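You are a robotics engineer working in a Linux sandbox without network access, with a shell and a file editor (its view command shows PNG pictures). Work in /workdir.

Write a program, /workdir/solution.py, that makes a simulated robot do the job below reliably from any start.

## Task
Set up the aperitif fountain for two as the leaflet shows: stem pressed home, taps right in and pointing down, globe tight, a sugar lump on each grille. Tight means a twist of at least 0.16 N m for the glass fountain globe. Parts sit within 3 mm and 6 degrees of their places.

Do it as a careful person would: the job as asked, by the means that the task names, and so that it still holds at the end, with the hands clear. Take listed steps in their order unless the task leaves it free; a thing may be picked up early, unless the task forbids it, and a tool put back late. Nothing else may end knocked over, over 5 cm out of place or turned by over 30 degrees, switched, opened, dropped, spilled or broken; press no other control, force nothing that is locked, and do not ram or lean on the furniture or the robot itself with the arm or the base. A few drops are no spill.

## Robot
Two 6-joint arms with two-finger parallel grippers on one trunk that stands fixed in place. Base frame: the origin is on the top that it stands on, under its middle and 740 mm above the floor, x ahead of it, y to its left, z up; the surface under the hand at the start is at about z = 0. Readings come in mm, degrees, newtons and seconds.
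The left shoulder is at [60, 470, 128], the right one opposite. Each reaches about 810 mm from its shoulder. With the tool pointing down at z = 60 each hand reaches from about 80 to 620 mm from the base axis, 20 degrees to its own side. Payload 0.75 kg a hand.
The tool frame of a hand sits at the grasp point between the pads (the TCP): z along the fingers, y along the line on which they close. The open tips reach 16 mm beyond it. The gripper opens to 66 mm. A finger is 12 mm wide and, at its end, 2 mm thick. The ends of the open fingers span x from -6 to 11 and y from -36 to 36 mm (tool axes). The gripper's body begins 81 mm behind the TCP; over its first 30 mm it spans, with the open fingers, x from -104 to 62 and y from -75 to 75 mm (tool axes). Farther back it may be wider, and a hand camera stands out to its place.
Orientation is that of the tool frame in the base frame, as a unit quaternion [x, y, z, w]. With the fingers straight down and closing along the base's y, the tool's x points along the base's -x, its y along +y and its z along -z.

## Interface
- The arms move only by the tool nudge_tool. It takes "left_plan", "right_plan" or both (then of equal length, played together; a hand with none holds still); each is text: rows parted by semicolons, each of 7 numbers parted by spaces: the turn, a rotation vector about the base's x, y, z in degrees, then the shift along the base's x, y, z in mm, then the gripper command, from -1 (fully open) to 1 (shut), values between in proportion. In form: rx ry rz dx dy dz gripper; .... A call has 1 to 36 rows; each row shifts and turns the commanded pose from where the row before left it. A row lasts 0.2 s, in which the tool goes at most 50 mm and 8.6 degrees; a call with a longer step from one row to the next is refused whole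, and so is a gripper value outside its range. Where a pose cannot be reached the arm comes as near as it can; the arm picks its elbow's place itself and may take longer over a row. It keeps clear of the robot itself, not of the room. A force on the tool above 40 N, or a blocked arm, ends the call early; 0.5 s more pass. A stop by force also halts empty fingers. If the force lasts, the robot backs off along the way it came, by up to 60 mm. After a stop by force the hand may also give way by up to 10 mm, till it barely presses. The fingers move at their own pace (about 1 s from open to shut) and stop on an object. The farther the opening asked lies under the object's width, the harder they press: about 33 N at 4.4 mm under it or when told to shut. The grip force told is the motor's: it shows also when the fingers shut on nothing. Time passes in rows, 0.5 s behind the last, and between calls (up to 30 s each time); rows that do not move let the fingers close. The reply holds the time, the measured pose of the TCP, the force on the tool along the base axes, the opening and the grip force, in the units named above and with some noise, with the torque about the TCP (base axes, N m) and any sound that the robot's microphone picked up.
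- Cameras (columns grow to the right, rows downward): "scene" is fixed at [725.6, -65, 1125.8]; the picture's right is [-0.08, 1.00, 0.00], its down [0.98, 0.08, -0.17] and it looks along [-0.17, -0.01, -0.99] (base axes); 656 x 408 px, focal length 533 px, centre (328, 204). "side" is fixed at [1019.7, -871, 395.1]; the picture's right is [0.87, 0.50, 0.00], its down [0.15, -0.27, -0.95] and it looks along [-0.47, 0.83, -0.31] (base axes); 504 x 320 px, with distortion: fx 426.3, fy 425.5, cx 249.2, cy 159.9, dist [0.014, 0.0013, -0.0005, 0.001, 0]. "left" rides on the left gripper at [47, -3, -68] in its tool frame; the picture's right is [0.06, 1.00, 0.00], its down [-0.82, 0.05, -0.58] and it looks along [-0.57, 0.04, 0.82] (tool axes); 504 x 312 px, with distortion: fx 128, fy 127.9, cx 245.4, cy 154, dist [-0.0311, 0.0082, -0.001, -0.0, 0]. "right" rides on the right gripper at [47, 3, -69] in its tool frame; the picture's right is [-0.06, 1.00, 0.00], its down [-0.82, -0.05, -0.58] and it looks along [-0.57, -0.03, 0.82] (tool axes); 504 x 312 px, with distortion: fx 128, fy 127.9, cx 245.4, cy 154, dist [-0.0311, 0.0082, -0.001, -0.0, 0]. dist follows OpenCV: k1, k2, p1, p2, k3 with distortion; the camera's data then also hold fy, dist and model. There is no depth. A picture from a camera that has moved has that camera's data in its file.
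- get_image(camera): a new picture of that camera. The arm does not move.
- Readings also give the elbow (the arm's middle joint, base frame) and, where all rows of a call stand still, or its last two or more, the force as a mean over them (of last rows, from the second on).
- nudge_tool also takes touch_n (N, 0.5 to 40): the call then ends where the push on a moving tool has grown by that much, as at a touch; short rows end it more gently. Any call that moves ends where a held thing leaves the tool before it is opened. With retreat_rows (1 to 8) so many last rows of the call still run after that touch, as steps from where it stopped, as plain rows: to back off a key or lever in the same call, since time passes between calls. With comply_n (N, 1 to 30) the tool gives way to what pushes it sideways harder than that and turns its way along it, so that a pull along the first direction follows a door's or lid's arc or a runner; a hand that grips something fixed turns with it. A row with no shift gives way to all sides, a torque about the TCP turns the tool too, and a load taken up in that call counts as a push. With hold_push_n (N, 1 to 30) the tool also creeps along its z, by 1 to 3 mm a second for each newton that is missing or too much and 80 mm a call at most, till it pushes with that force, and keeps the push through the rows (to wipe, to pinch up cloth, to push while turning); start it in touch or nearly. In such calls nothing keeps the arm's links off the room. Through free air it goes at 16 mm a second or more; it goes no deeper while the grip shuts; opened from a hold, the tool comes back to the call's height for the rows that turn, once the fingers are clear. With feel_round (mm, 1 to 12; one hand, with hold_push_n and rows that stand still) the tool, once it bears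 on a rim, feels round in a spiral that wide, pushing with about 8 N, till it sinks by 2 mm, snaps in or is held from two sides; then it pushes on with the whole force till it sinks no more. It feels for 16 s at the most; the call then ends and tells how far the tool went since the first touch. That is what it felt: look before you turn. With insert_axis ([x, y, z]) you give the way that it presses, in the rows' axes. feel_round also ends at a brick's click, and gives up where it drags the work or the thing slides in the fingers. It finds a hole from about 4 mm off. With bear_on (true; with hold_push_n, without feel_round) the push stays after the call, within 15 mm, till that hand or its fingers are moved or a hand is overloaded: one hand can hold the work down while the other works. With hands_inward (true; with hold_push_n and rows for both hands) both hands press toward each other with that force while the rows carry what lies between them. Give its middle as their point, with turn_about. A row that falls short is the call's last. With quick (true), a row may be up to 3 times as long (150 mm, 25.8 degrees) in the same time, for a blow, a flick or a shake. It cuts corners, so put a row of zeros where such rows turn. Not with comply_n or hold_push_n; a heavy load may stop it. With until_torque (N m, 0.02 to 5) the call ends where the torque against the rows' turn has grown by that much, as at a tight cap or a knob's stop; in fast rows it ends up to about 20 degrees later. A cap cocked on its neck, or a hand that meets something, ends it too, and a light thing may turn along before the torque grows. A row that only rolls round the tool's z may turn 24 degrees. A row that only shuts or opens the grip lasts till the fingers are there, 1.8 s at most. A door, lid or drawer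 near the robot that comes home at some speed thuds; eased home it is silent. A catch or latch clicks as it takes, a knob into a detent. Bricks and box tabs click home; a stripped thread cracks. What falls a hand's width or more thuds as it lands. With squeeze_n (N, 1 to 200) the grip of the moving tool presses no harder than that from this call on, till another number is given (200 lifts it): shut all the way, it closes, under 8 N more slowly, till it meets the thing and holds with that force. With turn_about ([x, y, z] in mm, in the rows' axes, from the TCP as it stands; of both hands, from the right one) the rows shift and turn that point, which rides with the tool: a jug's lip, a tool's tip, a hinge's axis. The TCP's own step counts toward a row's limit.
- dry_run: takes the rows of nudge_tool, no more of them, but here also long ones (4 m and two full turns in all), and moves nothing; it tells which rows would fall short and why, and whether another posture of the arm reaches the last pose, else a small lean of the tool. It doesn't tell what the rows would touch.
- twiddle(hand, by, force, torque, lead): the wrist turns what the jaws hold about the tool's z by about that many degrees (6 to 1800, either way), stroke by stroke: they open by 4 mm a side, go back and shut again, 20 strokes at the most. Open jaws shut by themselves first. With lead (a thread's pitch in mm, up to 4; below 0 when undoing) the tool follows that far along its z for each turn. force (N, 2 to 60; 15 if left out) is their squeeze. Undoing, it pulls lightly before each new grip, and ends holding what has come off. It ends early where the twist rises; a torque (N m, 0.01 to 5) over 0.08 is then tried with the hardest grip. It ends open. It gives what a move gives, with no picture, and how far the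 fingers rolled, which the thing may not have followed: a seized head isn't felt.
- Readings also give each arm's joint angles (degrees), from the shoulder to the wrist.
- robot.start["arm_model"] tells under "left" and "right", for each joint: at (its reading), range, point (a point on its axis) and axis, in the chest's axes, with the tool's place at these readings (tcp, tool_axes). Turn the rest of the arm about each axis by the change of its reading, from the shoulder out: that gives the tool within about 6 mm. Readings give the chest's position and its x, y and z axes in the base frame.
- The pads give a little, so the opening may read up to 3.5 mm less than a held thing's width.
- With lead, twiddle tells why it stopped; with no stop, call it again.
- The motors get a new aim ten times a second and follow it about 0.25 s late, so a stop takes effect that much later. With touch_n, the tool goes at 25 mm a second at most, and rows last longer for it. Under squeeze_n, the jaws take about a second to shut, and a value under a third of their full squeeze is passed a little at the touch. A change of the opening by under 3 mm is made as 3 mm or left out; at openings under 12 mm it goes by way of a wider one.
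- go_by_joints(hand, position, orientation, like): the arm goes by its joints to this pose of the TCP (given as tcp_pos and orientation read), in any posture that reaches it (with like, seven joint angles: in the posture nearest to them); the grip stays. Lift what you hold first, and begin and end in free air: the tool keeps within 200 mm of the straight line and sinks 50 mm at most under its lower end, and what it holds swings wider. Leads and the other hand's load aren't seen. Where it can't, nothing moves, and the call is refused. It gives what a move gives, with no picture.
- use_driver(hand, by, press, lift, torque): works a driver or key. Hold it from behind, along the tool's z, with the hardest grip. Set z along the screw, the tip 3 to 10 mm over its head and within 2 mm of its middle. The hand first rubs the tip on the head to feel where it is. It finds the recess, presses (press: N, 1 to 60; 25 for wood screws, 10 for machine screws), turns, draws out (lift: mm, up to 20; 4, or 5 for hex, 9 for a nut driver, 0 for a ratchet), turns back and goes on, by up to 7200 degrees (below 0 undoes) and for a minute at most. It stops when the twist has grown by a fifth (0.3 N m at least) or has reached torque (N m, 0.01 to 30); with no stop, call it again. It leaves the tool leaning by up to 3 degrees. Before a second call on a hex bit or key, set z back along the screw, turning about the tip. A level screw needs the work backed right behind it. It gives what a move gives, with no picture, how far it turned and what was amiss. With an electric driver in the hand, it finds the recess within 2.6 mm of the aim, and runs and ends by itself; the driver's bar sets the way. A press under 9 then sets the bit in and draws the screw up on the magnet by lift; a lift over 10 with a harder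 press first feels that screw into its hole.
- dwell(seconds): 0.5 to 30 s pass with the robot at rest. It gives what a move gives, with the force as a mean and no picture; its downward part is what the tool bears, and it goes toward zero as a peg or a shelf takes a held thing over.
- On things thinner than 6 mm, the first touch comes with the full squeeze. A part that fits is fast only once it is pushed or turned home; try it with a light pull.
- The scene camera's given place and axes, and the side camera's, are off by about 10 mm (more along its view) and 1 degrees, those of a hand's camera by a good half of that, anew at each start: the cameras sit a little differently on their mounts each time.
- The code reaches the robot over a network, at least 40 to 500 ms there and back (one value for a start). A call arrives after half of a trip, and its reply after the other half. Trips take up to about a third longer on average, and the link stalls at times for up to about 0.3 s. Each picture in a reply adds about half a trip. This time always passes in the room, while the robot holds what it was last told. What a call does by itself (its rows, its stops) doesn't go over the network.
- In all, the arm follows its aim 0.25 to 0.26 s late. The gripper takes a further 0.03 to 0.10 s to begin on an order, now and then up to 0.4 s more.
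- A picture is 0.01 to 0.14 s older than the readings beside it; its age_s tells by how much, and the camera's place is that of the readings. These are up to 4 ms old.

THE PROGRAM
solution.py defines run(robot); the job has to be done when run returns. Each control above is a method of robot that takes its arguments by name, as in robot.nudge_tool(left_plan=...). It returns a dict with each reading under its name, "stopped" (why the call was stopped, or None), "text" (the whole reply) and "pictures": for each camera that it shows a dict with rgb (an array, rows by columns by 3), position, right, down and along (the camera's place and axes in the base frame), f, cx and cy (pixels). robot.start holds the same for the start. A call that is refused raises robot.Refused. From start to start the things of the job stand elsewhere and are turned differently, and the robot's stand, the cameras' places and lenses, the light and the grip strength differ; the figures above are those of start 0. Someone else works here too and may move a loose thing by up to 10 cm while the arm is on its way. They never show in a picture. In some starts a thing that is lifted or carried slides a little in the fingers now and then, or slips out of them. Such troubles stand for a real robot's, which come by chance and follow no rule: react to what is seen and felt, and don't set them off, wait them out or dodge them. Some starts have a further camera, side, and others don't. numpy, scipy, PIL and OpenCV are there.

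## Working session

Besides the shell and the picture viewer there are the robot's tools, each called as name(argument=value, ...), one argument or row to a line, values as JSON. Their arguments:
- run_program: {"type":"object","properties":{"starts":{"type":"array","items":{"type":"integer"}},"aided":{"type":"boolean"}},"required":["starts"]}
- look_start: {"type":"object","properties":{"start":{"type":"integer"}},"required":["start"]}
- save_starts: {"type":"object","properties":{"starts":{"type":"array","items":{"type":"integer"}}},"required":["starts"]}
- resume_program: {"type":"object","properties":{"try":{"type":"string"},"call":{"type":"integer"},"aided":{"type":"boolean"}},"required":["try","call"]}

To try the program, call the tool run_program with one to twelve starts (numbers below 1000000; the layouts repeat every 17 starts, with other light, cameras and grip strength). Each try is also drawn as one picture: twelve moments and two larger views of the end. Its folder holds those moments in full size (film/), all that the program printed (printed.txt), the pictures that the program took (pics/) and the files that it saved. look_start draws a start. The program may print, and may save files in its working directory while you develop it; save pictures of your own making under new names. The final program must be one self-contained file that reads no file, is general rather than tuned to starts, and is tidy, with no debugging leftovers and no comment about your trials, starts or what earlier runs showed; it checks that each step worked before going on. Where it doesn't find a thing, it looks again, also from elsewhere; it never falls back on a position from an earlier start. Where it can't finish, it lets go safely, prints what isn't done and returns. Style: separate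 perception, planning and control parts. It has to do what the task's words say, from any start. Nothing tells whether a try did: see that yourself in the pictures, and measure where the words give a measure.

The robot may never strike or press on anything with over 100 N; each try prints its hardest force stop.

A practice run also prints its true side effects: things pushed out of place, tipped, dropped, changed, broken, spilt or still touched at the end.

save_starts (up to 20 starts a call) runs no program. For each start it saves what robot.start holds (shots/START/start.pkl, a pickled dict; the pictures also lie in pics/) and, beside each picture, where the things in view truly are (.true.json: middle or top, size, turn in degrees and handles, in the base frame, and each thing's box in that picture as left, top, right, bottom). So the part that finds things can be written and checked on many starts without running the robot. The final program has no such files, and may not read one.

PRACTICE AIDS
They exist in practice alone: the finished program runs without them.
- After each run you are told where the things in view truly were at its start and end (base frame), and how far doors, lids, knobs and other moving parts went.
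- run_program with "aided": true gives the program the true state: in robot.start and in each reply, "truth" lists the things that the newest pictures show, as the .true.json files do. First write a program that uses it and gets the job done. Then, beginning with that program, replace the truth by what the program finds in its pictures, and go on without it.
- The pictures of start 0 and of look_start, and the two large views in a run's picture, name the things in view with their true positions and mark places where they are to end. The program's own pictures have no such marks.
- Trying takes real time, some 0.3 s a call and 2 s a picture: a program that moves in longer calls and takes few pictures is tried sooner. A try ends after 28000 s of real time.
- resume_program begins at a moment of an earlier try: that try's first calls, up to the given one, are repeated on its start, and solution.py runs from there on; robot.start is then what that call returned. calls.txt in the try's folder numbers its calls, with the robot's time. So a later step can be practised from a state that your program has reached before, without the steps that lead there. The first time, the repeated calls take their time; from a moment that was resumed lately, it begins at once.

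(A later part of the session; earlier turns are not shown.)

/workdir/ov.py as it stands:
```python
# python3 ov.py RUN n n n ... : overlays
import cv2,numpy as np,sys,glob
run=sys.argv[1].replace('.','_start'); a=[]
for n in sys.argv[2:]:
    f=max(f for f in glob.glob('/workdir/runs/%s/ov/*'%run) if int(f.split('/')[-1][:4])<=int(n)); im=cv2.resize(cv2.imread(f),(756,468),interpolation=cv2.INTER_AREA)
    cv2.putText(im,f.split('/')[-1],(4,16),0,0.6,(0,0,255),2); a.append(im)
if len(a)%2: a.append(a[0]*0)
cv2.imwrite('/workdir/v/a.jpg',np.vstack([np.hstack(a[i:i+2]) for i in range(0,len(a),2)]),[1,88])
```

View /workdir/v/a.jpg

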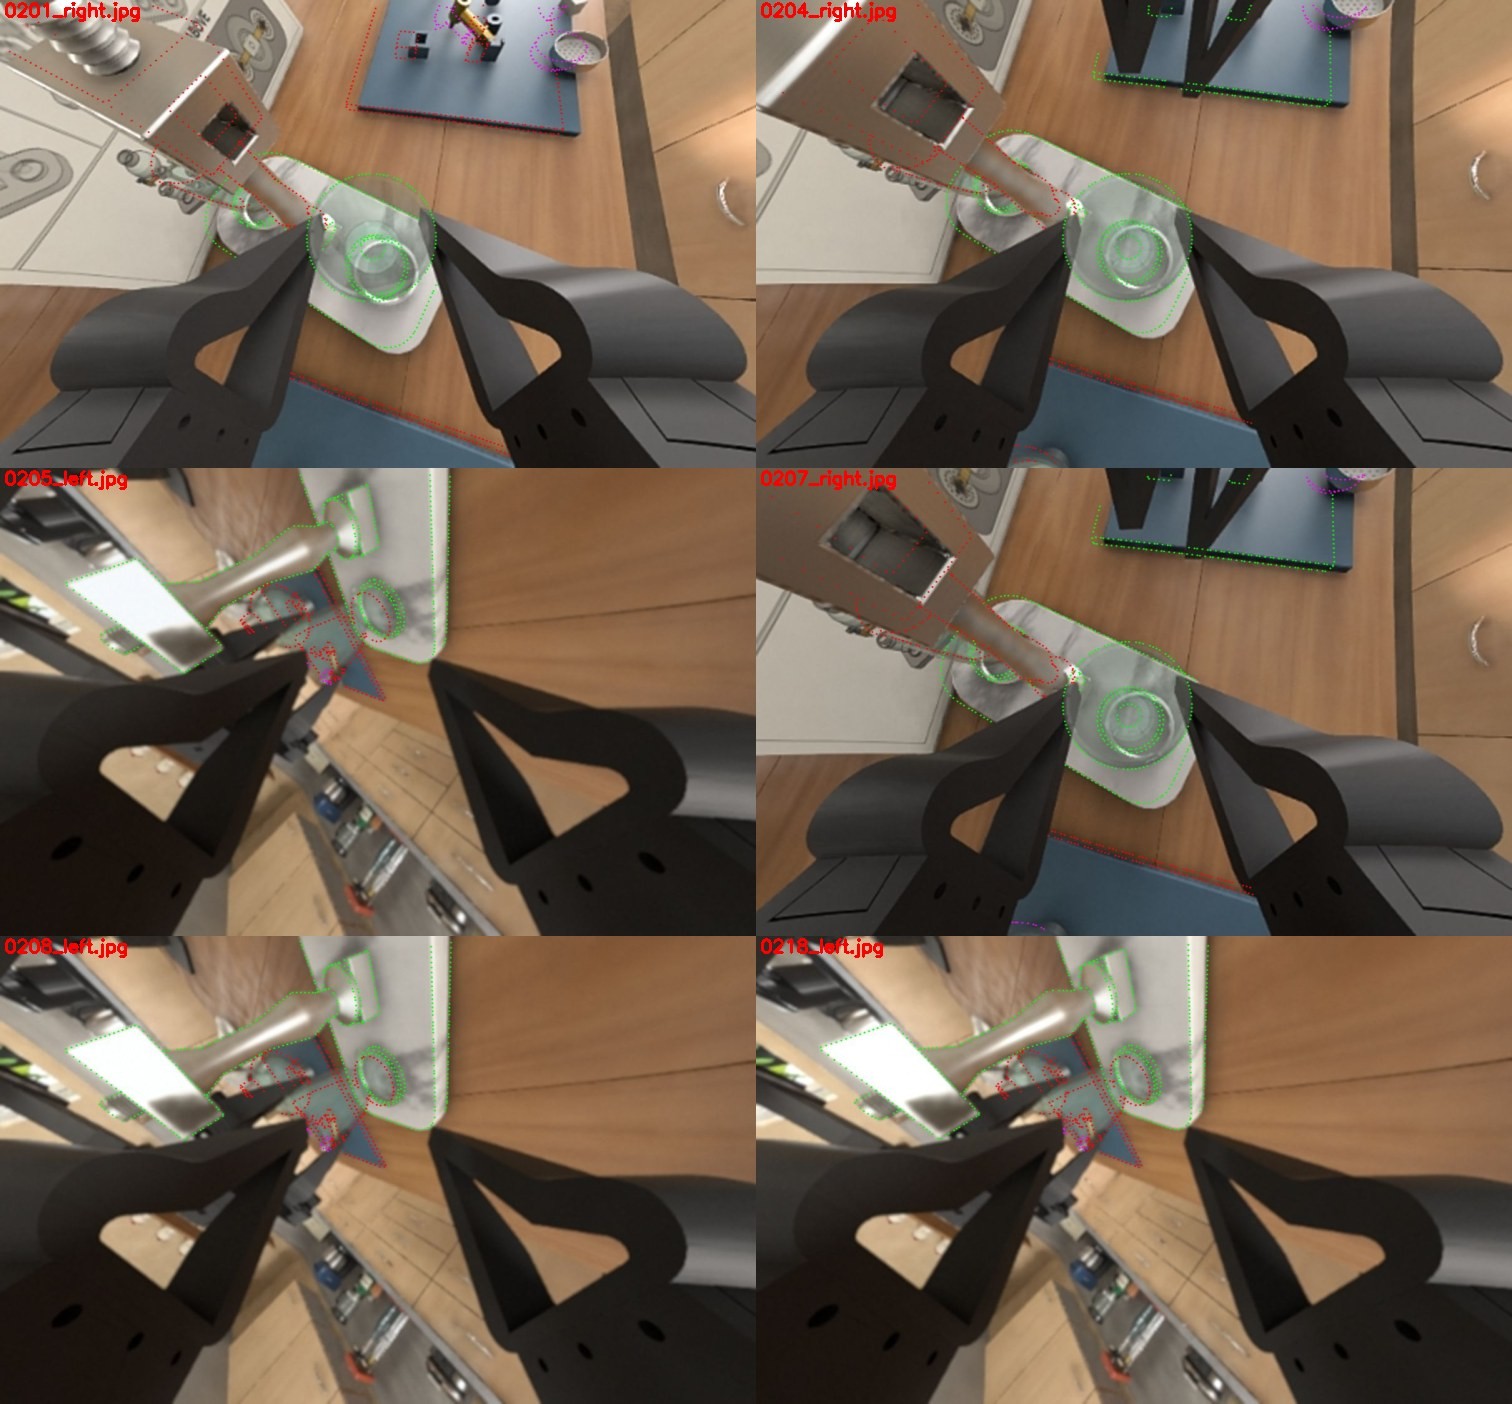

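```bash
cd /workdir && cat src/06_belief.py; sed -n '/CONFIRM 137/,/lifted 199/p' runs/047_start152/trace.txt | grep -E "look|fit" | cut -c1-170
```

```text
class Belief:
    """The joint uncertainty of everything that is estimated: an extended Kalman filter."""

    SIZE = 180

    def __init__(self):
        self.error = np.zeros(self.SIZE)
        self.covariance = np.zeros((self.SIZE, self.SIZE))
        self.members = []

    def claim(self, member, sigma):
        first = self.members[-1].slot.stop if self.members else 0
        self.members.append(member)
        member.slot = slice(first, first + len(sigma))
        self.forget(member.slot, np.diag(np.square(sigma)))

    def forget(self, slot, covariance):
        self.covariance[slot], self.covariance[:, slot] = 0, 0
        self.covariance[slot, slot] = covariance

    def propose(self, link, information, pull):
        """Tries the error that best explains a measured motion; link takes errors to that motion."""
        cross = self.covariance @ link.T
        gain = np.linalg.inv(np.eye(len(link)) + information @ link @ cross)
        self.error = cross @ gain @ (pull + information @ link @ self.error)

    def accept(self, link, information):
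        cross = self.covariance @ link.T
        self.covariance -= cross @ np.linalg.solve(np.eye(len(link)) + information @ link @ cross, information) @ cross.T
        self.covariance = (self.covariance + self.covariance.T) / 2
        for member in self.members:
            member.absorb(self.error[member.slot])
        self.discard()

    def discard(self):
        self.error = np.zeros(self.SIZE)


class Frame:
    """A pose that is estimated, relative to a parent or to the room."""

    def __init__(self, belief, local, sigma, parent=None):
        self.belief, self.local, self.parent = belief, local, parent
        belief.claim(self, sigma)

    def absorb(self, error):
        self.local = nudged(self.local, error) if error.any() else self.local

    def pose(self):
        error = self.belief.error[self.slot]
        local = nudged(self.local, error) if error.any() else self.local
        return self.parent.pose() @ local if self.parent else local

    def motion(self):
        """The motion of space with which it moves for each error of the belief, as columns."""
        if not self.parent:
            columns, outer = np.zeros((6, self.belief.SIZE)), np.eye(4)
        else:
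            columns, outer = self.parent.motion(), self.parent.pose()
        columns[:, self.slot] += carried(outer) @ twists(self.local)
        return columns

    def _spread(self, sigma, axes):
        """The covariance of steps of that size in some axes, which are given in the room."""
        if axes is None:
            return np.diag(np.square(sigma))
        inner = inverse(self.parent.pose()) @ axes if self.parent else axes
        steps = np.linalg.solve(twists(self.local), carried(inner) @ twists(np.eye(4))) * sigma
        return steps @ steps.T

    def reset(self, parent, pose, sigma, axes=None):
        """Puts it at a pose in the room, from now on carried by that parent."""
        self.parent = parent
        self.local = inverse(parent.pose()) @ pose if parent else pose
        self.belief.forget(self.slot, self._spread(sigma, axes))

    def loosen(self, sigma, axes=None):
        self.belief.covariance[self.slot, self.slot] += self._spread(sigma, axes)

    def doubt(self, other, point):
        """How uncertain the place of a point on it is, seen from another frame."""
        link = self.motion() - other.motion()
        link = link[:3] + np.cross(link[3:].T, point).T
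        return np.sqrt(np.trace(link @ self.belief.covariance @ link.T))


class Linkage:
    """The true place of an arm's end: each joint is read with an offset, and the arm stands shifted."""

    def __init__(self, belief, arm):
        self.belief, self.arm = belief, arm
        self.values = np.zeros(9)
        self.joints, self.rest = np.zeros(6), np.eye(4)
        belief.claim(self, [0.7, 0.7, 0.7, 3, 3, 3, 9, 9, 5])

    @property
    def offsets(self):
        return (self.values + self.belief.error[self.slot])[:6]

    @property
    def stand(self):
        return shift((self.values + self.belief.error[self.slot])[6:])

    def absorb(self, error):
        self.values = self.values + error

    def read(self, joints, tcp):
        self.joints, self.rest = joints, inverse(self.arm.tcp(joints)) @ tcp

    def pose(self):
        return self.stand @ self.arm.tcp(self.joints + self.offsets) @ self.rest

    def motion(self):
        columns = np.zeros((6, self.belief.SIZE))
        columns[:, self.slot] = np.hstack([carried(self.stand) @ self.arm.joint_twists(self.joints + self.offsets),
                                           np.eye(6)[:, :3]])
        return columns


class Tool(Frame):
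    """The true TCP. It wanders a little about the end of its linkage as the arm moves."""

    WANDER = np.array([0.9, 0.9, 0.9, 0.2, 0.2, 0.2])
    OPEN = 66.0

    def __init__(self, belief, arm):
        super().__init__(belief, np.eye(4), self.WANDER, Linkage(belief, arm))
        self.gap = self.OPEN

    def read(self, joints, tcp, gap):
        kept = np.exp(-np.abs(joints - self.parent.joints).sum() / 60)
        self.local = nudged(np.eye(4), kept * difference(self.local, np.eye(4)))
        self.belief.covariance[self.slot] *= kept
        self.belief.covariance[:, self.slot] *= kept
        self.loosen(self.WANDER * np.sqrt(1 - kept ** 2))
        self.parent.read(joints, tcp)
        self.gap = gap

    def fingers(self):
        return [(shape, self.pose() @ shift(Y * side * self.gap / 2)) for side, shape in FINGERS.items()]


class Body(Frame):
    """A thing in the room."""

    def __init__(self, belief, kind, pose, sigma):
        super().__init__(belief, pose, sigma)
        self.kind, self.shape = kind, kind.shape
        self.known = True       # false while it has to be looked for
        self.match = None       # the share of its edges that the last picture showed where expected
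        self.inspected = False  # whether it has been seen from close by since it was last moved

    def middle(self):
        return apply(self.pose(), self.shape.middle)

    def seen(self):
        return (self.match or 0) > self.kind.least_match


def cross_entropy(score, size, spreads, count=300):
    """The best point of a score over standard normal variables, sought with ever sharper responses."""
    random = np.random.default_rng(0)
    mean, covariance = np.zeros(size), np.eye(size) * 1.5
    for spread in spreads:
        samples = random.multivariate_normal(mean, covariance, count)
        samples[0] = mean
        elite = samples[np.argsort(-score(samples, spread))[:count // 12]]
        mean, covariance = elite.mean(0), np.cov(elite.T) * 1.3 + np.eye(size) * 2e-4
    return mean


def sight(body, camera, picture, blockers):
    """Fits a body's edges in a picture and lets the belief learn from it if they match.

    Gives the share of the edges that match, or None if too little of the body is in view.
    """
    belief = body.belief
    picture.pose = camera.pose()
    edges = Edges(picture, body.shape, body.pose(), blockers)
    if edges.count < 14:
        return None
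    link = body.motion() - camera.motion()
    values, vectors = np.linalg.eigh(link @ belief.covariance @ link.T)
    root = vectors * np.sqrt(np.maximum(values, 1e-14))
    blur = np.sqrt(np.mean(np.square(edges.rows(body.pose()) @ root).sum(1)))
    if blur > 1.6:
        centre = shift(body.middle())
        steps = np.linalg.solve(twists(centre), root)
        thinned = slice(None, None, 1 + edges.count // 120)
        points, normals = apply(inverse(centre) @ body.pose(), edges.local[thinned]), edges.normals[thinned]

        def score(samples, spread):
            pixels = picture.pixels(apply(inverse(picture.pose) @ nudged(centre, samples @ steps.T), points))
            return edges.layer.respond(pixels, normals, spread).mean(1) - 0.003 * np.square(samples).sum(1)

        best = cross_entropy(score, 6, [s for s in (6, 6, 4, 4, 2, 2, 1, 1) if s < 1.3 * blur])
        belief.error = belief.covariance @ link.T @ np.linalg.lstsq(root.T, best, rcond=None)[0]
    for reach, width in ((5, 2.2), (3, 1.2), (2, 0.8))[int(blur < 0.8):]:
        picture.pose = camera.pose()
        edges = Edges(picture, body.shape, body.pose(), blockers)
        if edges.count < 10:
            belief.discard()
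            return None
        edges.search(reach)
        for _ in range(2):
            information, pull = edges.information(body.pose(), width)
            belief.propose(link, information, pull)
            picture.pose = camera.pose()
    match = edges.match(body.pose())
    surprise = norm(np.linalg.lstsq(root, link @ belief.error, rcond=None)[0])
    if match > body.kind.least_match and surprise < 6.5:
        belief.accept(link, information)
    else:
        belief.discard()
        match = min(match, body.kind.least_match)
    picture.pose = camera.pose()
    return match
  look 140 left board:0.71 grille:0.83 (1.0s)
  look 142 left board:0.36 plinth:0.32 tap:0.25 (1.1s)
  fit 142 glass True 0.28 [607.0, 469.0, 45.0] -115.00 13 est [613.06 462.24  48.15] -95.33 12.99
  fit 142 lump True None [657.0, 377.0, 14.0] -64.00 0 est [663.12 372.72  14.45] 117.09 0.28
  look 145 right board:0.28 board:0.29 plinth:0.32 grille:0.64 tap:0.06 (1.5s)
  look 147 right board:0.29 plinth:0.35 globe:0.23 tap:0.32 (1.6s)
  fit 147 glass False None [640.0, -202.0, 49.0] -115.00 0 est [ 642.97 -201.3    52.62] -2.67 1.64
  look 149 right board:0.28 grille:0.43 globe:0.28 tap:0.21 (1.0s)
  look 151 right board:0.34 board:0.39 grille:0.42 tap:0.18 (1.0s)
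  fit 151 glass True 0.49 [640.0, -202.0, 49.0] -115.00 0 est [ 652.11 -231.65   47.73] -129.70 20.66
  fit 151 tap False 0.18 [548.0, -245.0, 18.0] -21.00 15 est [ 556.1  -254.71   17.17] -1.76 15.53
  look 154 left board:0.34 plinth:0.23 tap:0.26 glass:0.32 (1.3s)
  look 156 left board:0.31 plinth:0.35 tap:0.24 glass:0.32 key:0.49 (1.7s)
  look 161 left board:0.31 plinth:0.22 tap:0.27 glass:0.23 (1.5s)
  look 163 left board:0.24 plinth:0.58 stem:0.46 globe:0.33 glass:0.32 (2.1s)
  look 166 left board:0.26 plinth:0.56 stem:0.38 globe:0.31 glass:0.27 (1.3s)
  look 167 right board:0.09 plinth:0.25 stem:0.12 glass:0.10 (2.3s)
  look 169 left board:0.26 plinth:0.56 stem:0.40 globe:0.23 glass:0.27 (1.3s)
  look 170 right board:0.06 plinth:0.23 stem:0.12 glass:0.10 (2.3s)
  look 184 left board:0.34 plinth:0.54 stem:0.43 globe:0.34 glass:0.37 (1.2s)
  look 185 right board:0.13 plinth:0.27 stem:0.12 glass:0.13 (2.2s)
  look 187 left board:0.36 plinth:0.51 stem:0.33 globe:0.24 glass:0.34 glass:0.00 (1.9s)
  look 190 right board:0.81 board:0.20 plinth:0.18 grille:0.67 stem:0.19 globe:0.14 tap:0.20 glass:0.24 (1.7s)
  look 192 right board:0.93 board:0.12 plinth:0.18 grille:0.69 tap:0.18 glass:0.27 (1.2s)
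  look 199 right board:0.37 board:0.08 plinth:0.16 grille:0.71 stem:0.14 tap:0.20 glass:0.45 (1.6s)
  look 1379 right board:0.85 key:0.24 (0.7s)
  look 1383 scene board:0.72 board:0.64 plinth:0.68 grille:0.45 grille:0.46 stem:0.49 globe:0.57 tap:0.53 tap:0.58 glass:0.40 glass:0.24 (0.9s)
  look 1385 right board:0.59 (0.6s)
  look 1387 right board:0.55 board:0.21 plinth:0.60 globe:0.62 (0.7s)
    slow fit_lying 5s
  fit 1387 key True 0.30 [568.0, -484.0, 8.0] -158.00 96 est [ 570.1  -490.56    8.36] 23.92 82.95
  look 1389 right board:0.56 key:0.35 (0.7s)
  look 1391 right board:0.27 key:0.36 (0.6s)
  look 1403 scene board:0.72 board:0.65 plinth:0.69 grille:0.46 grille:0.46 stem:0.49 globe:0.57 tap:0.54 tap:0.58 glass:0.35 glass:0.29 (0.8s)
  look 1405 right board:0.57 (0.5s)
  look 1407 right board:0.55 board:0.47 plinth:0.52 stem:0.34 globe:0.51 (0.6s)
    slow fit_lying 9s
  fit 1407 key True 0.53 [570.0, -483.0, 8.0] -154.00 96 est [ 571.96 -489.23    7.14] 24.86 99.24
  look 1409 right board:0.62 board:0.44 plinth:0.41 stem:0.44 globe:0.50 key:0.50 (0.8s)
  look 1411 right board:0.72 board:0.56 plinth:0.52 stem:0.47 globe:0.54 key:0.46 (0.6s)
  look 1416 right board:0.68 plinth:0.43 stem:0.45 globe:0.54 key:0.57 (0.7s)
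  look 1418 right board:0.52 board:0.70 globe:0.42 key:0.52 (0.7s)
  look 1430 right board:0.34 board:0.64 plinth:0.29 globe:0.64 glass:0.21 (0.6s)
  look 1432 right board:0.64 plinth:0.40 stem:0.43 globe:0.41 tap:0.34 (0.6s)
  fit 1432 key True 0.48 [456.0, -381.0, 16.0] -146.00 96 est [ 457.92 -387.49   16.5 ] 33.19 97.30
  look 1435 right board:0.62 globe:0.37 key:0.32 (0.6s)
  look 1439 scene board:0.72 board:0.66 plinth:0.70 grille:0.44 grille:0.45 stem:0.49 globe:0.58 tap:0.58 tap:0.59 glass:0.32 glass:0.24 (0.7s)
  look 1441 right board:0.60 plinth:0.27 globe:0.61 (0.7s)
  look 1443 right board:0.63 plinth:0.43 stem:0.45 globe:0.43 tap:0.41 (0.6s)
    slow fit_lying 5s
  fit 1443 key True 0.48 [456.0, -381.0, 16.0] -146.00 96 est [ 457.87 -387.6    16.68] 33.92 98.31
  look 1445 right board:0.56 globe:0.61 key:0.51 (0.6s)
  look 1447 right board:0.61 globe:0.49 key:0.45 (0.6s)
  look 1453 right board:0.60 key:0.41 (0.6s)
  look 1456 right board:0.30 board:0.71 plinth:0.24 globe:0.43 tap:0.31 key:0.32 (0.7s)
  look 1460 right board:0.59 board:0.59 plinth:0.47 globe:0.54 key:0.43 (0.8s)
  look 1473 scene board:0.72 board:0.66 plinth:0.70 grille:0.46 grille:0.48 stem:0.48 globe:0.58 tap:0.57 tap:0.58 glass:0.33 glass:0.25 (0.7s)
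  look 1475 right board:0.62 globe:0.60 (0.6s)
  look 1477 right board:0.64 plinth:0.42 stem:0.49 globe:0.55 tap:0.41 (0.7s)
    slow fit_lying 6s
  fit 1477 key True 0.46 [474.0, -386.0, 16.0] 41.00 96 est [ 477.72 -393.72   16.  ] -141.59 99.38
  look 1479 right board:0.66 key:0.41 (0.7s)
  look 1481 right board:0.67 key:0.39 (0.5s)
  look 1486 right board:0.68 key:0.55 (0.6s)
  look 1488 right board:0.67 plinth:0.32 grille:0.62 stem:0.65 globe:0.51 tap:0.46 key:0.54 (0.8s)
  look 1501 right board:0.67 plinth:0.19 globe:0.71 (0.5s)
  look 1503 right board:0.65 plinth:0.39 stem:0.41 globe:0.46 tap:0.28 (0.7s)
    slow fit_lying 5s
  fit 1503 key True 0.54 [454.0, -383.0, 16.0] 146.00 96 est [ 458.26 -388.87   15.45] -33.35 93.98
  look 1506 right board:0.66 globe:0.48 key:0.41 (0.7s)
  look 1508 right board:0.64 globe:0.51 key:0.43 (0.6s)
  look 1515 right board:0.69 globe:0.51 key:0.56 (0.7s)
  look 1518 right stem:0.46 tap:0.30 tap:0.41 key:0.53 key:0.43 (0.7s)
  look 1521 right stem:0.55 tap:0.30 tap:0.48 key:0.57 key:0.48 (0.7s)
  look 1522 left board:0.83 board:0.44 plinth:0.82 grille:0.37 stem:0.46 tap:0.50 key:0.35 (1.1s)
  look 1527 right stem:0.62 tap:0.26 tap:0.51 key:0.53 key:0.36 (0.6s)
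  look 1528 left board:0.84 board:0.32 plinth:0.80 grille:0.40 stem:0.47 tap:0.49 key:0.38 (0.8s)
  look 1549 right grille:0.15 stem:0.58 tap:0.35 tap:0.47 lump:0.37 key:0.57 key:0.49 (1.1s)
  look 1550 left board:0.84 board:0.34 plinth:0.82 grille:0.46 stem:0.50 tap:0.46 key:0.26 (1.2s)
  look 1554 left board:0.85 board:0.46 plinth:0.83 grille:0.55 stem:0.47 tap:0.47 key:0.34 (0.6s)
  look 1555 right grille:0.37 grille:0.11 stem:0.72 tap:0.37 tap:0.44 lump:0.13 lump:0.49 key:0.35 key:0.48 (0.7s)
< truncated lines 301-316 >
... plinth:0.58 grille:0.56 grille:0.81 stem:0.51 tap:0.62 tap:0.53 glass:0.33 glass:0.23 lump:0.62 lump:0.72 key:0.51 key:0.52 (0.8s)
  look 1590 right board:0.67 board:0.51 plinth:0.47 grille:0.53 grille:0.59 stem:0.49 tap:0.63 tap:0.72 glass:0.35 lump:0.64 lump:0.47 key:0.58 (0.8s)
  look 1592 right board:0.70 board:0.35 plinth:0.58 grille:0.60 stem:0.46 globe:0.40 tap:0.59 glass:0.30 lump:0.47 key:0.53 (0.8s)
  look 1593 left board:0.65 board:0.25 plinth:0.47 stem:0.45 tap:0.21 glass:0.31 glass:0.55 (0.8s)
  look 1594 right board:0.68 board:0.36 plinth:0.57 grille:0.59 stem:0.42 globe:0.42 tap:0.61 glass:0.25 lump:0.49 key:0.55 (0.8s)
  look 1596 left board:0.54 plinth:0.57 grille:0.36 grille:0.66 stem:0.41 globe:0.23 tap:0.39 tap:0.38 glass:0.21 lump:0.51 key:0.42 key:0.27 (0.8s)
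  look 1598 right board:0.64 board:0.39 plinth:0.58 grille:0.47 grille:0.78 stem:0.66 tap:0.68 tap:0.24 glass:0.36 glass:0.19 lump:0.68 lump:0.78 key:0.65 key:0.06 (1.0s)
  look 1601 right board:0.64 plinth:0.33 (0.6s)
  look 1603 right board:0.43 (0.7s)
  fit 1603 globe True 0.51 [437.0, -238.0, 60.0] 102.00 0 est [ 443.07 -245.67   60.04] -0.85 0.71
  look 1605 right board:0.62 plinth:0.50 globe:0.68 (0.8s)
  look 1607 right board:0.64 plinth:0.45 globe:0.72 (0.6s)
  look 1615 right board:0.59 plinth:0.52 globe:0.78 (0.7s)
  look 1617 right board:0.67 board:0.75 plinth:0.66 grille:0.25 grille:0.47 stem:0.50 globe:0.76 tap:0.53 tap:0.26 key:0.17 (0.7s)
  look 1620 right board:0.69 board:0.72 plinth:0.66 grille:0.29 grille:0.52 stem:0.21 globe:0.76 tap:0.53 tap:0.22 key:0.19 (0.6s)
  look 1621 left board:0.40 board:0.35 plinth:0.49 grille:0.38 grille:0.53 stem:0.54 globe:0.47 tap:0.38 tap:0.40 glass:0.05 key:0.50 key:0.29 (0.9s)
  look 1623 right board:0.71 board:0.77 plinth:0.66 grille:0.34 grille:0.53 stem:0.35 globe:0.76 tap:0.59 tap:0.24 key:0.10 (0.7s)
  look 1624 left board:0.76 board:0.35 plinth:0.44 grille:0.39 grille:0.34 stem:0.48 globe:0.52 tap:0.36 tap:0.50 glass:0.14 key:0.44 key:0.28 (1.0s)
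  look 1635 right board:0.70 board:0.75 plinth:0.68 grille:0.33 grille:0.50 stem:0.36 globe:0.76 tap:0.57 tap:0.20 key:0.11 (0.7s)
  look 1636 left board:0.79 board:0.33 plinth:0.47 grille:0.39 grille:0.47 stem:0.49 globe:0.54 tap:0.43 tap:0.50 glass:0.13 key:0.45 key:0.29 (0.9s)
  look 1645 left board:0.79 board:0.34 plinth:0.50 grille:0.42 grille:0.48 stem:0.47 globe:0.54 tap:0.39 tap:0.44 glass:0.13 key:0.42 key:0.30 (0.8s)
  look 1646 right board:0.70 board:0.61 plinth:0.75 grille:0.42 grille:0.42 stem:0.25 globe:0.73 tap:0.41 tap:0.36 key:0.37 key:0.21 (0.9s)
  look 1650 left board:0.55 plinth:0.54 grille:0.34 stem:0.56 globe:0.62 tap:0.39 tap:0.30 glass:0.38 key:0.43 key:0.15 (0.7s)
  look 1651 right board:0.74 grille:0.51 stem:0.41 globe:0.68 tap:0.38 tap:0.14 key:0.45 key:0.19 (0.9s)
  look 1669 left board:0.51 plinth:0.52 grille:0.29 stem:0.53 globe:0.63 tap:0.36 tap:0.33 glass:0.32 key:0.41 key:0.16 (0.8s)
  look 1672 right board:0.67 grille:0.49 stem:0.37 globe:0.69 tap:0.27 tap:0.15 lump:0.51 key:0.13 (0.8s)
  look 1692 left board:0.50 plinth:0.52 grille:0.33 stem:0.52 globe:0.63 tap:0.41 tap:0.32 glass:0.43 key:0.44 key:0.17 (0.8s)
  look 1695 right board:0.68 grille:0.50 stem:0.37 globe:0.71 tap:0.28 tap:0.22 lump:0.49 key:0.15 (0.7s)
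  look 1714 left board:0.51 plinth:0.52 grille:0.30 stem:0.53 globe:0.63 tap:0.41 tap:0.36 glass:0.36 key:0.46 key:0.19 (0.7s)
  look 1717 right board:0.67 grille:0.52 stem:0.41 globe:0.71 tap:0.31 tap:0.18 lump:0.50 key:0.09 (0.8s)
  look 1737 left board:0.52 plinth:0.53 grille:0.31 stem:0.53 globe:0.64 tap:0.42 tap:0.38 glass:0.33 key:0.47 key:0.20 (0.8s)
  look 1740 right board:0.68 grille:0.54 stem:0.42 globe:0.69 tap:0.36 tap:0.16 lump:0.46 key:0.09 (0.8s)
  look 1760 left board:0.48 plinth:0.52 grille:0.31 stem:0.51 globe:0.61 tap:0.40 tap:0.38 glass:0.35 key:0.49 key:0.19 (0.9s)
  look 1763 right board:0.69 grille:0.52 stem:0.38 globe:0.68 tap:0.39 tap:0.18 lump:0.59 key:0.11 (0.9s)
  look 1781 left board:0.48 plinth:0.51 grille:0.30 stem:0.53 globe:0.56 tap:0.39 tap:0.39 glass:0.31 key:0.48 key:0.18 (0.7s)
  look 1784 right board:0.69 grille:0.55 stem:0.38 globe:0.69 tap:0.40 tap:0.18 lump:0.55 key:0.34 key:0.11 (0.8s)
  look 1802 left board:0.49 plinth:0.52 grille:0.32 stem:0.55 globe:0.58 tap:0.41 tap:0.39 glass:0.32 key:0.47 key:0.18 (0.7s)
  look 1805 right board:0.69 grille:0.46 stem:0.38 globe:0.70 tap:0.33 tap:0.16 lump:0.49 key:0.13 (0.8s)
  look 1823 left board:0.49 plinth:0.52 grille:0.31 stem:0.53 globe:0.57 tap:0.39 tap:0.40 glass:0.30 key:0.46 key:0.20 (0.7s)
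  look 1826 right board:0.69 grille:0.51 stem:0.41 globe:0.69 tap:0.30 tap:0.13 lump:0.53 key:0.08 (0.7s)
  look 1844 left board:0.48 plinth:0.52 grille:0.26 stem:0.53 globe:0.60 tap:0.34 tap:0.41 glass:0.32 key:0.51 key:0.21 (0.7s)
  look 1847 right board:0.68 grille:0.51 stem:0.40 globe:0.68 tap:0.28 tap:0.09 lump:0.55 key:0.13 (0.7s)
  look 1865 left board:0.48 plinth:0.53 grille:0.34 stem:0.51 globe:0.60 tap:0.36 tap:0.42 glass:0.28 key:0.48 key:0.20 (1.0s)
  look 1869 left board:0.50 plinth:0.53 grille:0.37 grille:0.51 stem:0.66 globe:0.54 tap:0.57 tap:0.42 glass:0.40 glass:0.42 lump:0.66 key:0.58 key:0.14 (0.9s)
  look 1873 right board:0.76 board:0.82 plinth:0.56 grille:0.47 grille:0.85 stem:0.54 globe:0.53 tap:0.58 tap:0.22 glass:0.51 glass:0.26 lump:0.59 lump:0.79 key:0.52 key:
  look 1874 left board:0.66 board:0.20 plinth:0.51 stem:0.45 tap:0.54 glass:0.33 glass:0.58 (0.7s)
  look 1875 right board:0.74 board:0.66 plinth:0.57 grille:0.51 grille:0.88 stem:0.56 globe:0.55 tap:0.59 tap:0.20 glass:0.49 glass:0.23 lump:0.62 lump:0.79 key:0.57 key:
  look 1877 left board:0.26 plinth:0.49 grille:0.41 stem:0.43 globe:0.46 tap:0.34 tap:0.15 glass:0.15 glass:0.54 lump:0.60 key:0.45 key:0.18 (0.8s)
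  look 1879 right board:0.56 plinth:0.61 grille:0.41 grille:0.72 stem:0.57 globe:0.67 tap:0.58 tap:0.27 glass:0.09 glass:0.18 lump:0.65 lump:0.66 key:0.19 (0.8s)
  look 1880 left board:0.26 plinth:0.49 grille:0.36 stem:0.42 globe:0.47 tap:0.30 tap:0.14 glass:0.15 glass:0.59 lump:0.58 key:0.47 (0.7s)
  look 1881 right board:0.56 plinth:0.63 grille:0.44 grille:0.76 stem:0.59 globe:0.69 tap:0.54 tap:0.27 glass:0.04 glass:0.19 lump:0.68 lump:0.70 (0.7s)
  look 1883 left board:0.47 plinth:0.57 grille:0.54 stem:0.49 globe:0.67 tap:0.46 glass:0.13 lump:0.67 key:0.43 (0.7s)
  look 1886 right board:0.75 board:0.53 plinth:0.69 grille:0.33 grille:0.58 stem:0.51 globe:0.61 tap:0.49 tap:0.33 glass:0.24 lump:0.56 lump:0.46 key:0.45 (0.8s)
  look 1888 right board:0.66 board:0.46 plinth:0.62 grille:0.38 grille:0.64 stem:0.53 globe:0.62 tap:0.60 glass:0.21 lump:0.43 key:0.48 (0.8s)
  look 1889 left board:0.65 board:0.20 plinth:0.49 stem:0.44 tap:0.57 glass:0.31 glass:0.55 (0.7s)
  look 1890 right board:0.64 board:0.46 plinth:0.61 grille:0.28 grille:0.65 stem:0.47 globe:0.33 tap:0.62 glass:0.27 glass:0.00 lump:0.46 key:0.45 (0.7s)
  look 1892 left board:0.51 plinth:0.59 grille:0.48 stem:0.27 globe:0.45 tap:0.51 glass:0.47 lump:0.76 key:0.33 (0.6s)
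  look 1895 scene board:0.64 board:0.66 plinth:0.63 grille:0.28 grille:0.57 stem:0.43 globe:0.53 tap:0.52 tap:0.22 glass:0.34 glass:0.28 (1.0s)
  look 1897 left board:0.33 (0.6s)
  look 1899 left  (0.6s)
    slow fit_lying 7s
  fit 1899 key False None [477.0, -43.0, 176.0] -13.00 2 est [775.05 424.19  20.19] 157.26 172.81
  look 1901 left board:0.71 plinth:0.45 (0.6s)
  look 1904 right board:0.53 plinth:0.65 grille:0.51 stem:0.52 glass:0.36 glass:0.07 (0.7s)
  look 1906 right board:0.63 board:0.64 plinth:0.57 grille:0.58 grille:0.49 stem:0.59 globe:0.72 tap:0.36 lump:0.57 (0.9s)
    slow fit_lying 10s
  fit 1906 key False None [477.0, -43.0, 176.0] -13.00 2 est [438.04 -84.11  27.96] 0.03 89.99
  look 1908 right board:0.78 board:0.74 plinth:0.60 grille:0.45 stem:0.50 glass:0.63 glass:0.60 (0.8s)
  look 1911 left board:0.54 plinth:0.30 (0.7s)
  look 1913 left board:0.51 board:0.71 plinth:0.58 (0.8s)
    slow fit_lying 9s
  fit 1913 key False None [477.0, -43.0, 176.0] -13.00 2 est [503.95 121.48  16.87] 91.83 96.71
  look 1915 left board:0.61 plinth:0.24 (0.6s)
  look 1917 left board:0.43 (0.7s)
    slow fit_lying 6s
  fit 1917 key False None [477.0, -43.0, 176.0] -13.00 2 est [593.55 142.08   8.46] -146.12 90.09
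  look 1919 left board:0.65 plinth:0.74 (0.6s)
  look 1921 left board:0.45 (0.5s)
  look 1923 left board:0.84 (0.6s)
    slow fit_lying 9s
  fit 1923 key False None [477.0, -43.0, 176.0] -13.00 2 est [743.5  190.74   8.71] -158.83 90.01
  look 1926 left board:0.84 (0.6s)
  look 1928 left board:0.61 (0.6s)
    slow fit_lying 5s
  fit 1928 key False None [477.0, -43.0, 176.0] -13.00 2 est [769.53 134.98   8.96] -18.39 89.86
  look 1931 right board:0.55 plinth:0.73 grille:0.56 stem:0.50 glass:0.36 glass:0.01 lump:0.72 (0.7s)
  look 1933 right board:0.36 (0.6s)
  look 1935 right  (0.8s)
    slow fit_lying 8s
  fit 1935 key False None [477.0, -43.0, 176.0] -13.00 2 est [ 776.14 -196.83   16.37] -2.79 96.31
  look 1938 left board:0.61 plinth:0.37 (0.7s)
  look 1940 left board:0.63 plinth:0.60 (0.6s)
  look 1942 left board:0.48 board:0.29 plinth:0.48 grille:0.36 glass:0.13 (0.7s)
    slow fit_lying 8s
  fit 1942 key False None [477.0, -43.0, 176.0] -13.00 2 est [469.82  72.31  12.48] -100.02 99.41
  look 1945 right board:0.68 plinth:0.52 grille:0.40 stem:0.64 glass:0.48 glass:0.47 (0.7s)
  look 1947 right board:0.55 plinth:0.59 stem:0.47 glass:0.38 (0.8s)
  look 1950 right plinth:0.27 (0.7s)
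    slow fit_lying 7s
  fit 1950 key False None [338.0, -7.0, 175.0] 166.00 2 est [ 271.41 -125.99   19.34] -85.07 40.84
  look 1954 scene board:0.73 board:0.67 plinth:0.65 grille:0.33 grille:0.57 stem:0.45 globe:0.59 tap:0.64 tap:0.25 glass:0.28 glass:0.24 (0.7s)
  look 1955 scene board:0.73 board:0.67 plinth:0.66 grille:0.32 grille:0.57 stem:0.44 globe:0.57 tap:0.64 tap:0.24 glass:0.27 glass:0.21 (0.7s)
  look 1957 left board:0.75 (0.6s)
  look 1959 left board:0.88 (0.7s)
    slow fit_lying 8s
  fit 1959 key False None [477.0, -43.0, 176.0] -13.00 2 est [767.58 428.86   8.67] -81.68 90.00
  look 1961 left board:0.72 plinth:0.44 (0.6s)
  look 1964 right board:0.51 plinth:0.65 grille:0.50 stem:0.48 glass:0.33 glass:0.03 (0.7s)
  look 1966 right board:0.64 board:0.66 plinth:0.56 grille:0.62 grille:0.56 stem:0.57 globe:0.75 tap:0.30 lump:0.50 (0.8s)
    slow fit_lying 9s
  fit 1966 key False None [477.0, -43.0, 176.0] -13.00 2 est [437.79 -81.7   27.98] 0.08 90.00
  look 1968 right board:0.75 board:0.75 plinth:0.61 grille:0.42 stem:0.53 glass:0.66 glass:0.63 (0.8s)
  look 1971 left board:0.63 (0.6s)
  look 1973 left board:0.51 board:0.73 plinth:0.54 (0.7s)
    slow fit_lying 9s
  fit 1973 key False None [477.0, -43.0, 176.0] -13.00 2 est [501.97 121.01  17.46] 106.58 102.83
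  look 1975 left board:0.72 plinth:0.31 grille:0.30 stem:0.35 glass:0.49 glass:0.38 (0.7s)
  look 1977 left board:0.82 plinth:0.44 glass:0.19 (0.7s)
  look 1980 left board:0.65 plinth:0.48 (0.7s)
    slow fit_lying 6s
  fit 1980 key False None [338.0, -7.0, 175.0] 166.00 2 est [264.93  55.35  13.76] 40.33 110.69
  look 1984 right board:0.59 plinth:0.68 grille:0.60 stem:0.49 glass:0.37 glass:0.01 lump:0.77 (0.6s)
  look 1986 right board:0.80 (0.6s)
  look 1988 right board:0.74 (0.7s)
    slow fit_lying 8s
  fit 1988 key False None [477.0, -43.0, 176.0] -13.00 2 est [ 783.16 -164.01   10.4 ] -97.63 128.78
  look 1991 left board:0.60 plinth:0.36 (0.6s)
  look 1993 left board:0.60 plinth:0.61 (0.6s)
  look 1995 left board:0.48 board:0.40 plinth:0.51 grille:0.10 glass:0.09 (0.7s)
    slow fit_lying 8s
  fit 1995 key False None [477.0, -43.0, 176.0] -13.00 2 est [459.09  77.64  14.02] 67.34 11.65
  look 1998 right board:0.66 plinth:0.48 grille:0.50 stem:0.61 glass:0.54 (0.7s)
  look 2000 right board:0.69 board:0.60 plinth:0.54 glass:0.30 glass:0.62 (0.7s)
  look 2002 right board:0.45 plinth:0.48 grille:0.66 stem:0.74 globe:0.79 tap:0.35 tap:0.42 (0.8s)
    slow fit_lying 7s
  fit 2002 key False None [338.0, -7.0, 175.0] 166.00 2 est [ 271.1  -123.27    8.58] 103.64 90.05
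  look 2005 left board:0.52 board:0.22 plinth:0.50 grille:0.36 stem:0.53 glass:0.23 glass:0.46 lump:0.62 (0.7s)
  look 2007 left board:0.69 (0.5s)
  look 2009 left board:0.75 (0.6s)
    slow fit_lying 7s
  fit 2009 key False None [338.0, -7.0, 175.0] 166.00 2 est [311.26 395.22  13.17] 145.89 11.23
  look 2013 scene board:0.73 board:0.68 plinth:0.65 grille:0.29 grille:0.56 stem:0.46 globe:0.57 tap:0.66 tap:0.23 glass:0.17 glass:0.24 (0.8s)
  look 2014 scene board:0.72 board:0.68 plinth:0.66 grille:0.28 grille:0.57 stem:0.45 globe:0.57 tap:0.65 tap:0.31 glass:0.25 glass:0.28 (0.9s)
  look 2016 left board:0.75 (0.6s)
  look 2018 left  (0.6s)
    slow fit_lying 8s
  fit 2018 key False None [477.0, -43.0, 176.0] -13.00 2 est [775.04 420.08  20.53] -5.36 19.24
  look 2020 left board:0.71 plinth:0.43 (0.6s)
  look 2023 right board:0.51 plinth:0.63 grille:0.56 stem:0.50 glass:0.36 glass:0.09 (0.7s)
  look 2025 right board:0.61 board:0.63 plinth:0.59 grille:0.64 grille:0.58 stem:0.59 globe:0.74 tap:0.33 lump:0.58 (0.9s)
    slow fit_lying 10s
  fit 2025 key False None [477.0, -43.0, 176.0] -13.00 2 est [437.63 -84.81  27.99] 0.14 90.00
  look 2027 right board:0.77 board:0.74 plinth:0.62 grille:0.39 stem:0.49 glass:0.62 glass:0.60 (0.8s)
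  look 2030 left board:0.61 (0.6s)
  look 2032 left board:0.40 board:0.44 plinth:0.52 (0.7s)
    slow fit_lying 9s
  fit 2032 key False None [477.0, -43.0, 176.0] -13.00 2 est [500.33 121.34  17.35] 97.74 102.23
  look 2034 left board:0.56 plinth:0.40 (0.6s)
  look 2036 left  (0.5s)
  look 2038 left  (0.6s)
    slow fit_lying 9s
  fit 2038 key False None [477.0, -43.0, 176.0] -13.00 2 est [764.38 628.3   18.94] 73.01 92.86
  look 2041 right board:0.57 plinth:0.69 grille:0.56 stem:0.51 glass:0.41 glass:0.01 lump:0.76 (0.7s)
  look 2043 right board:0.54 (0.7s)
  look 2045 right  (0.6s)
    slow fit_lying 8s
  fit 2045 key False None [477.0, -43.0, 176.0] -13.00 2 est [ 769.28 -160.07   16.35] -97.72 102.61
  look 2047 right board:0.78 (0.7s)
  look 2049 right  (0.5s)
    slow fit_lying 8s
  fit 2049 key False None [477.0, -43.0, 176.0] -13.00 2 est [ 765.12 -150.75   24.24] 11.81 165.31
  look 2052 left board:0.62 plinth:0.36 (0.7s)
  look 2054 left board:0.60 (0.6s)
  look 2056 left  (0.6s)
    slow fit_lying 8s
  fit 2056 key False None [338.0, -7.0, 175.0] 166.00 2 est [469.27 609.2    8.9 ] -91.34 108.47
  look 2059 right board:0.70 plinth:0.51 grille:0.37 stem:0.64 glass:0.52 (0.9s)
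  look 2061 right board:0.61 plinth:0.60 stem:0.35 glass:0.21 (0.7s)
  look 2063 right board:0.68 plinth:0.60 grille:0.33 grille:0.48 stem:0.56 globe:0.70 tap:0.46 tap:0.45 glass:0.11 lump:0.52 key:0.55 (0.7s)
    slow fit_lying 7s
  fit 2063 key False None [338.0, -7.0, 175.0] 166.00 2 est [290.91 -52.65  18.57] -119.62 91.62
  look 2066 left board:0.59 board:0.18 plinth:0.46 grille:0.39 stem:0.54 glass:0.19 glass:0.45 lump:0.58 (0.8s)
```

```bash
cd /workdir && python3 ov.py 047.152 137 145 147 149 151 190
```

```text
(no output)
```

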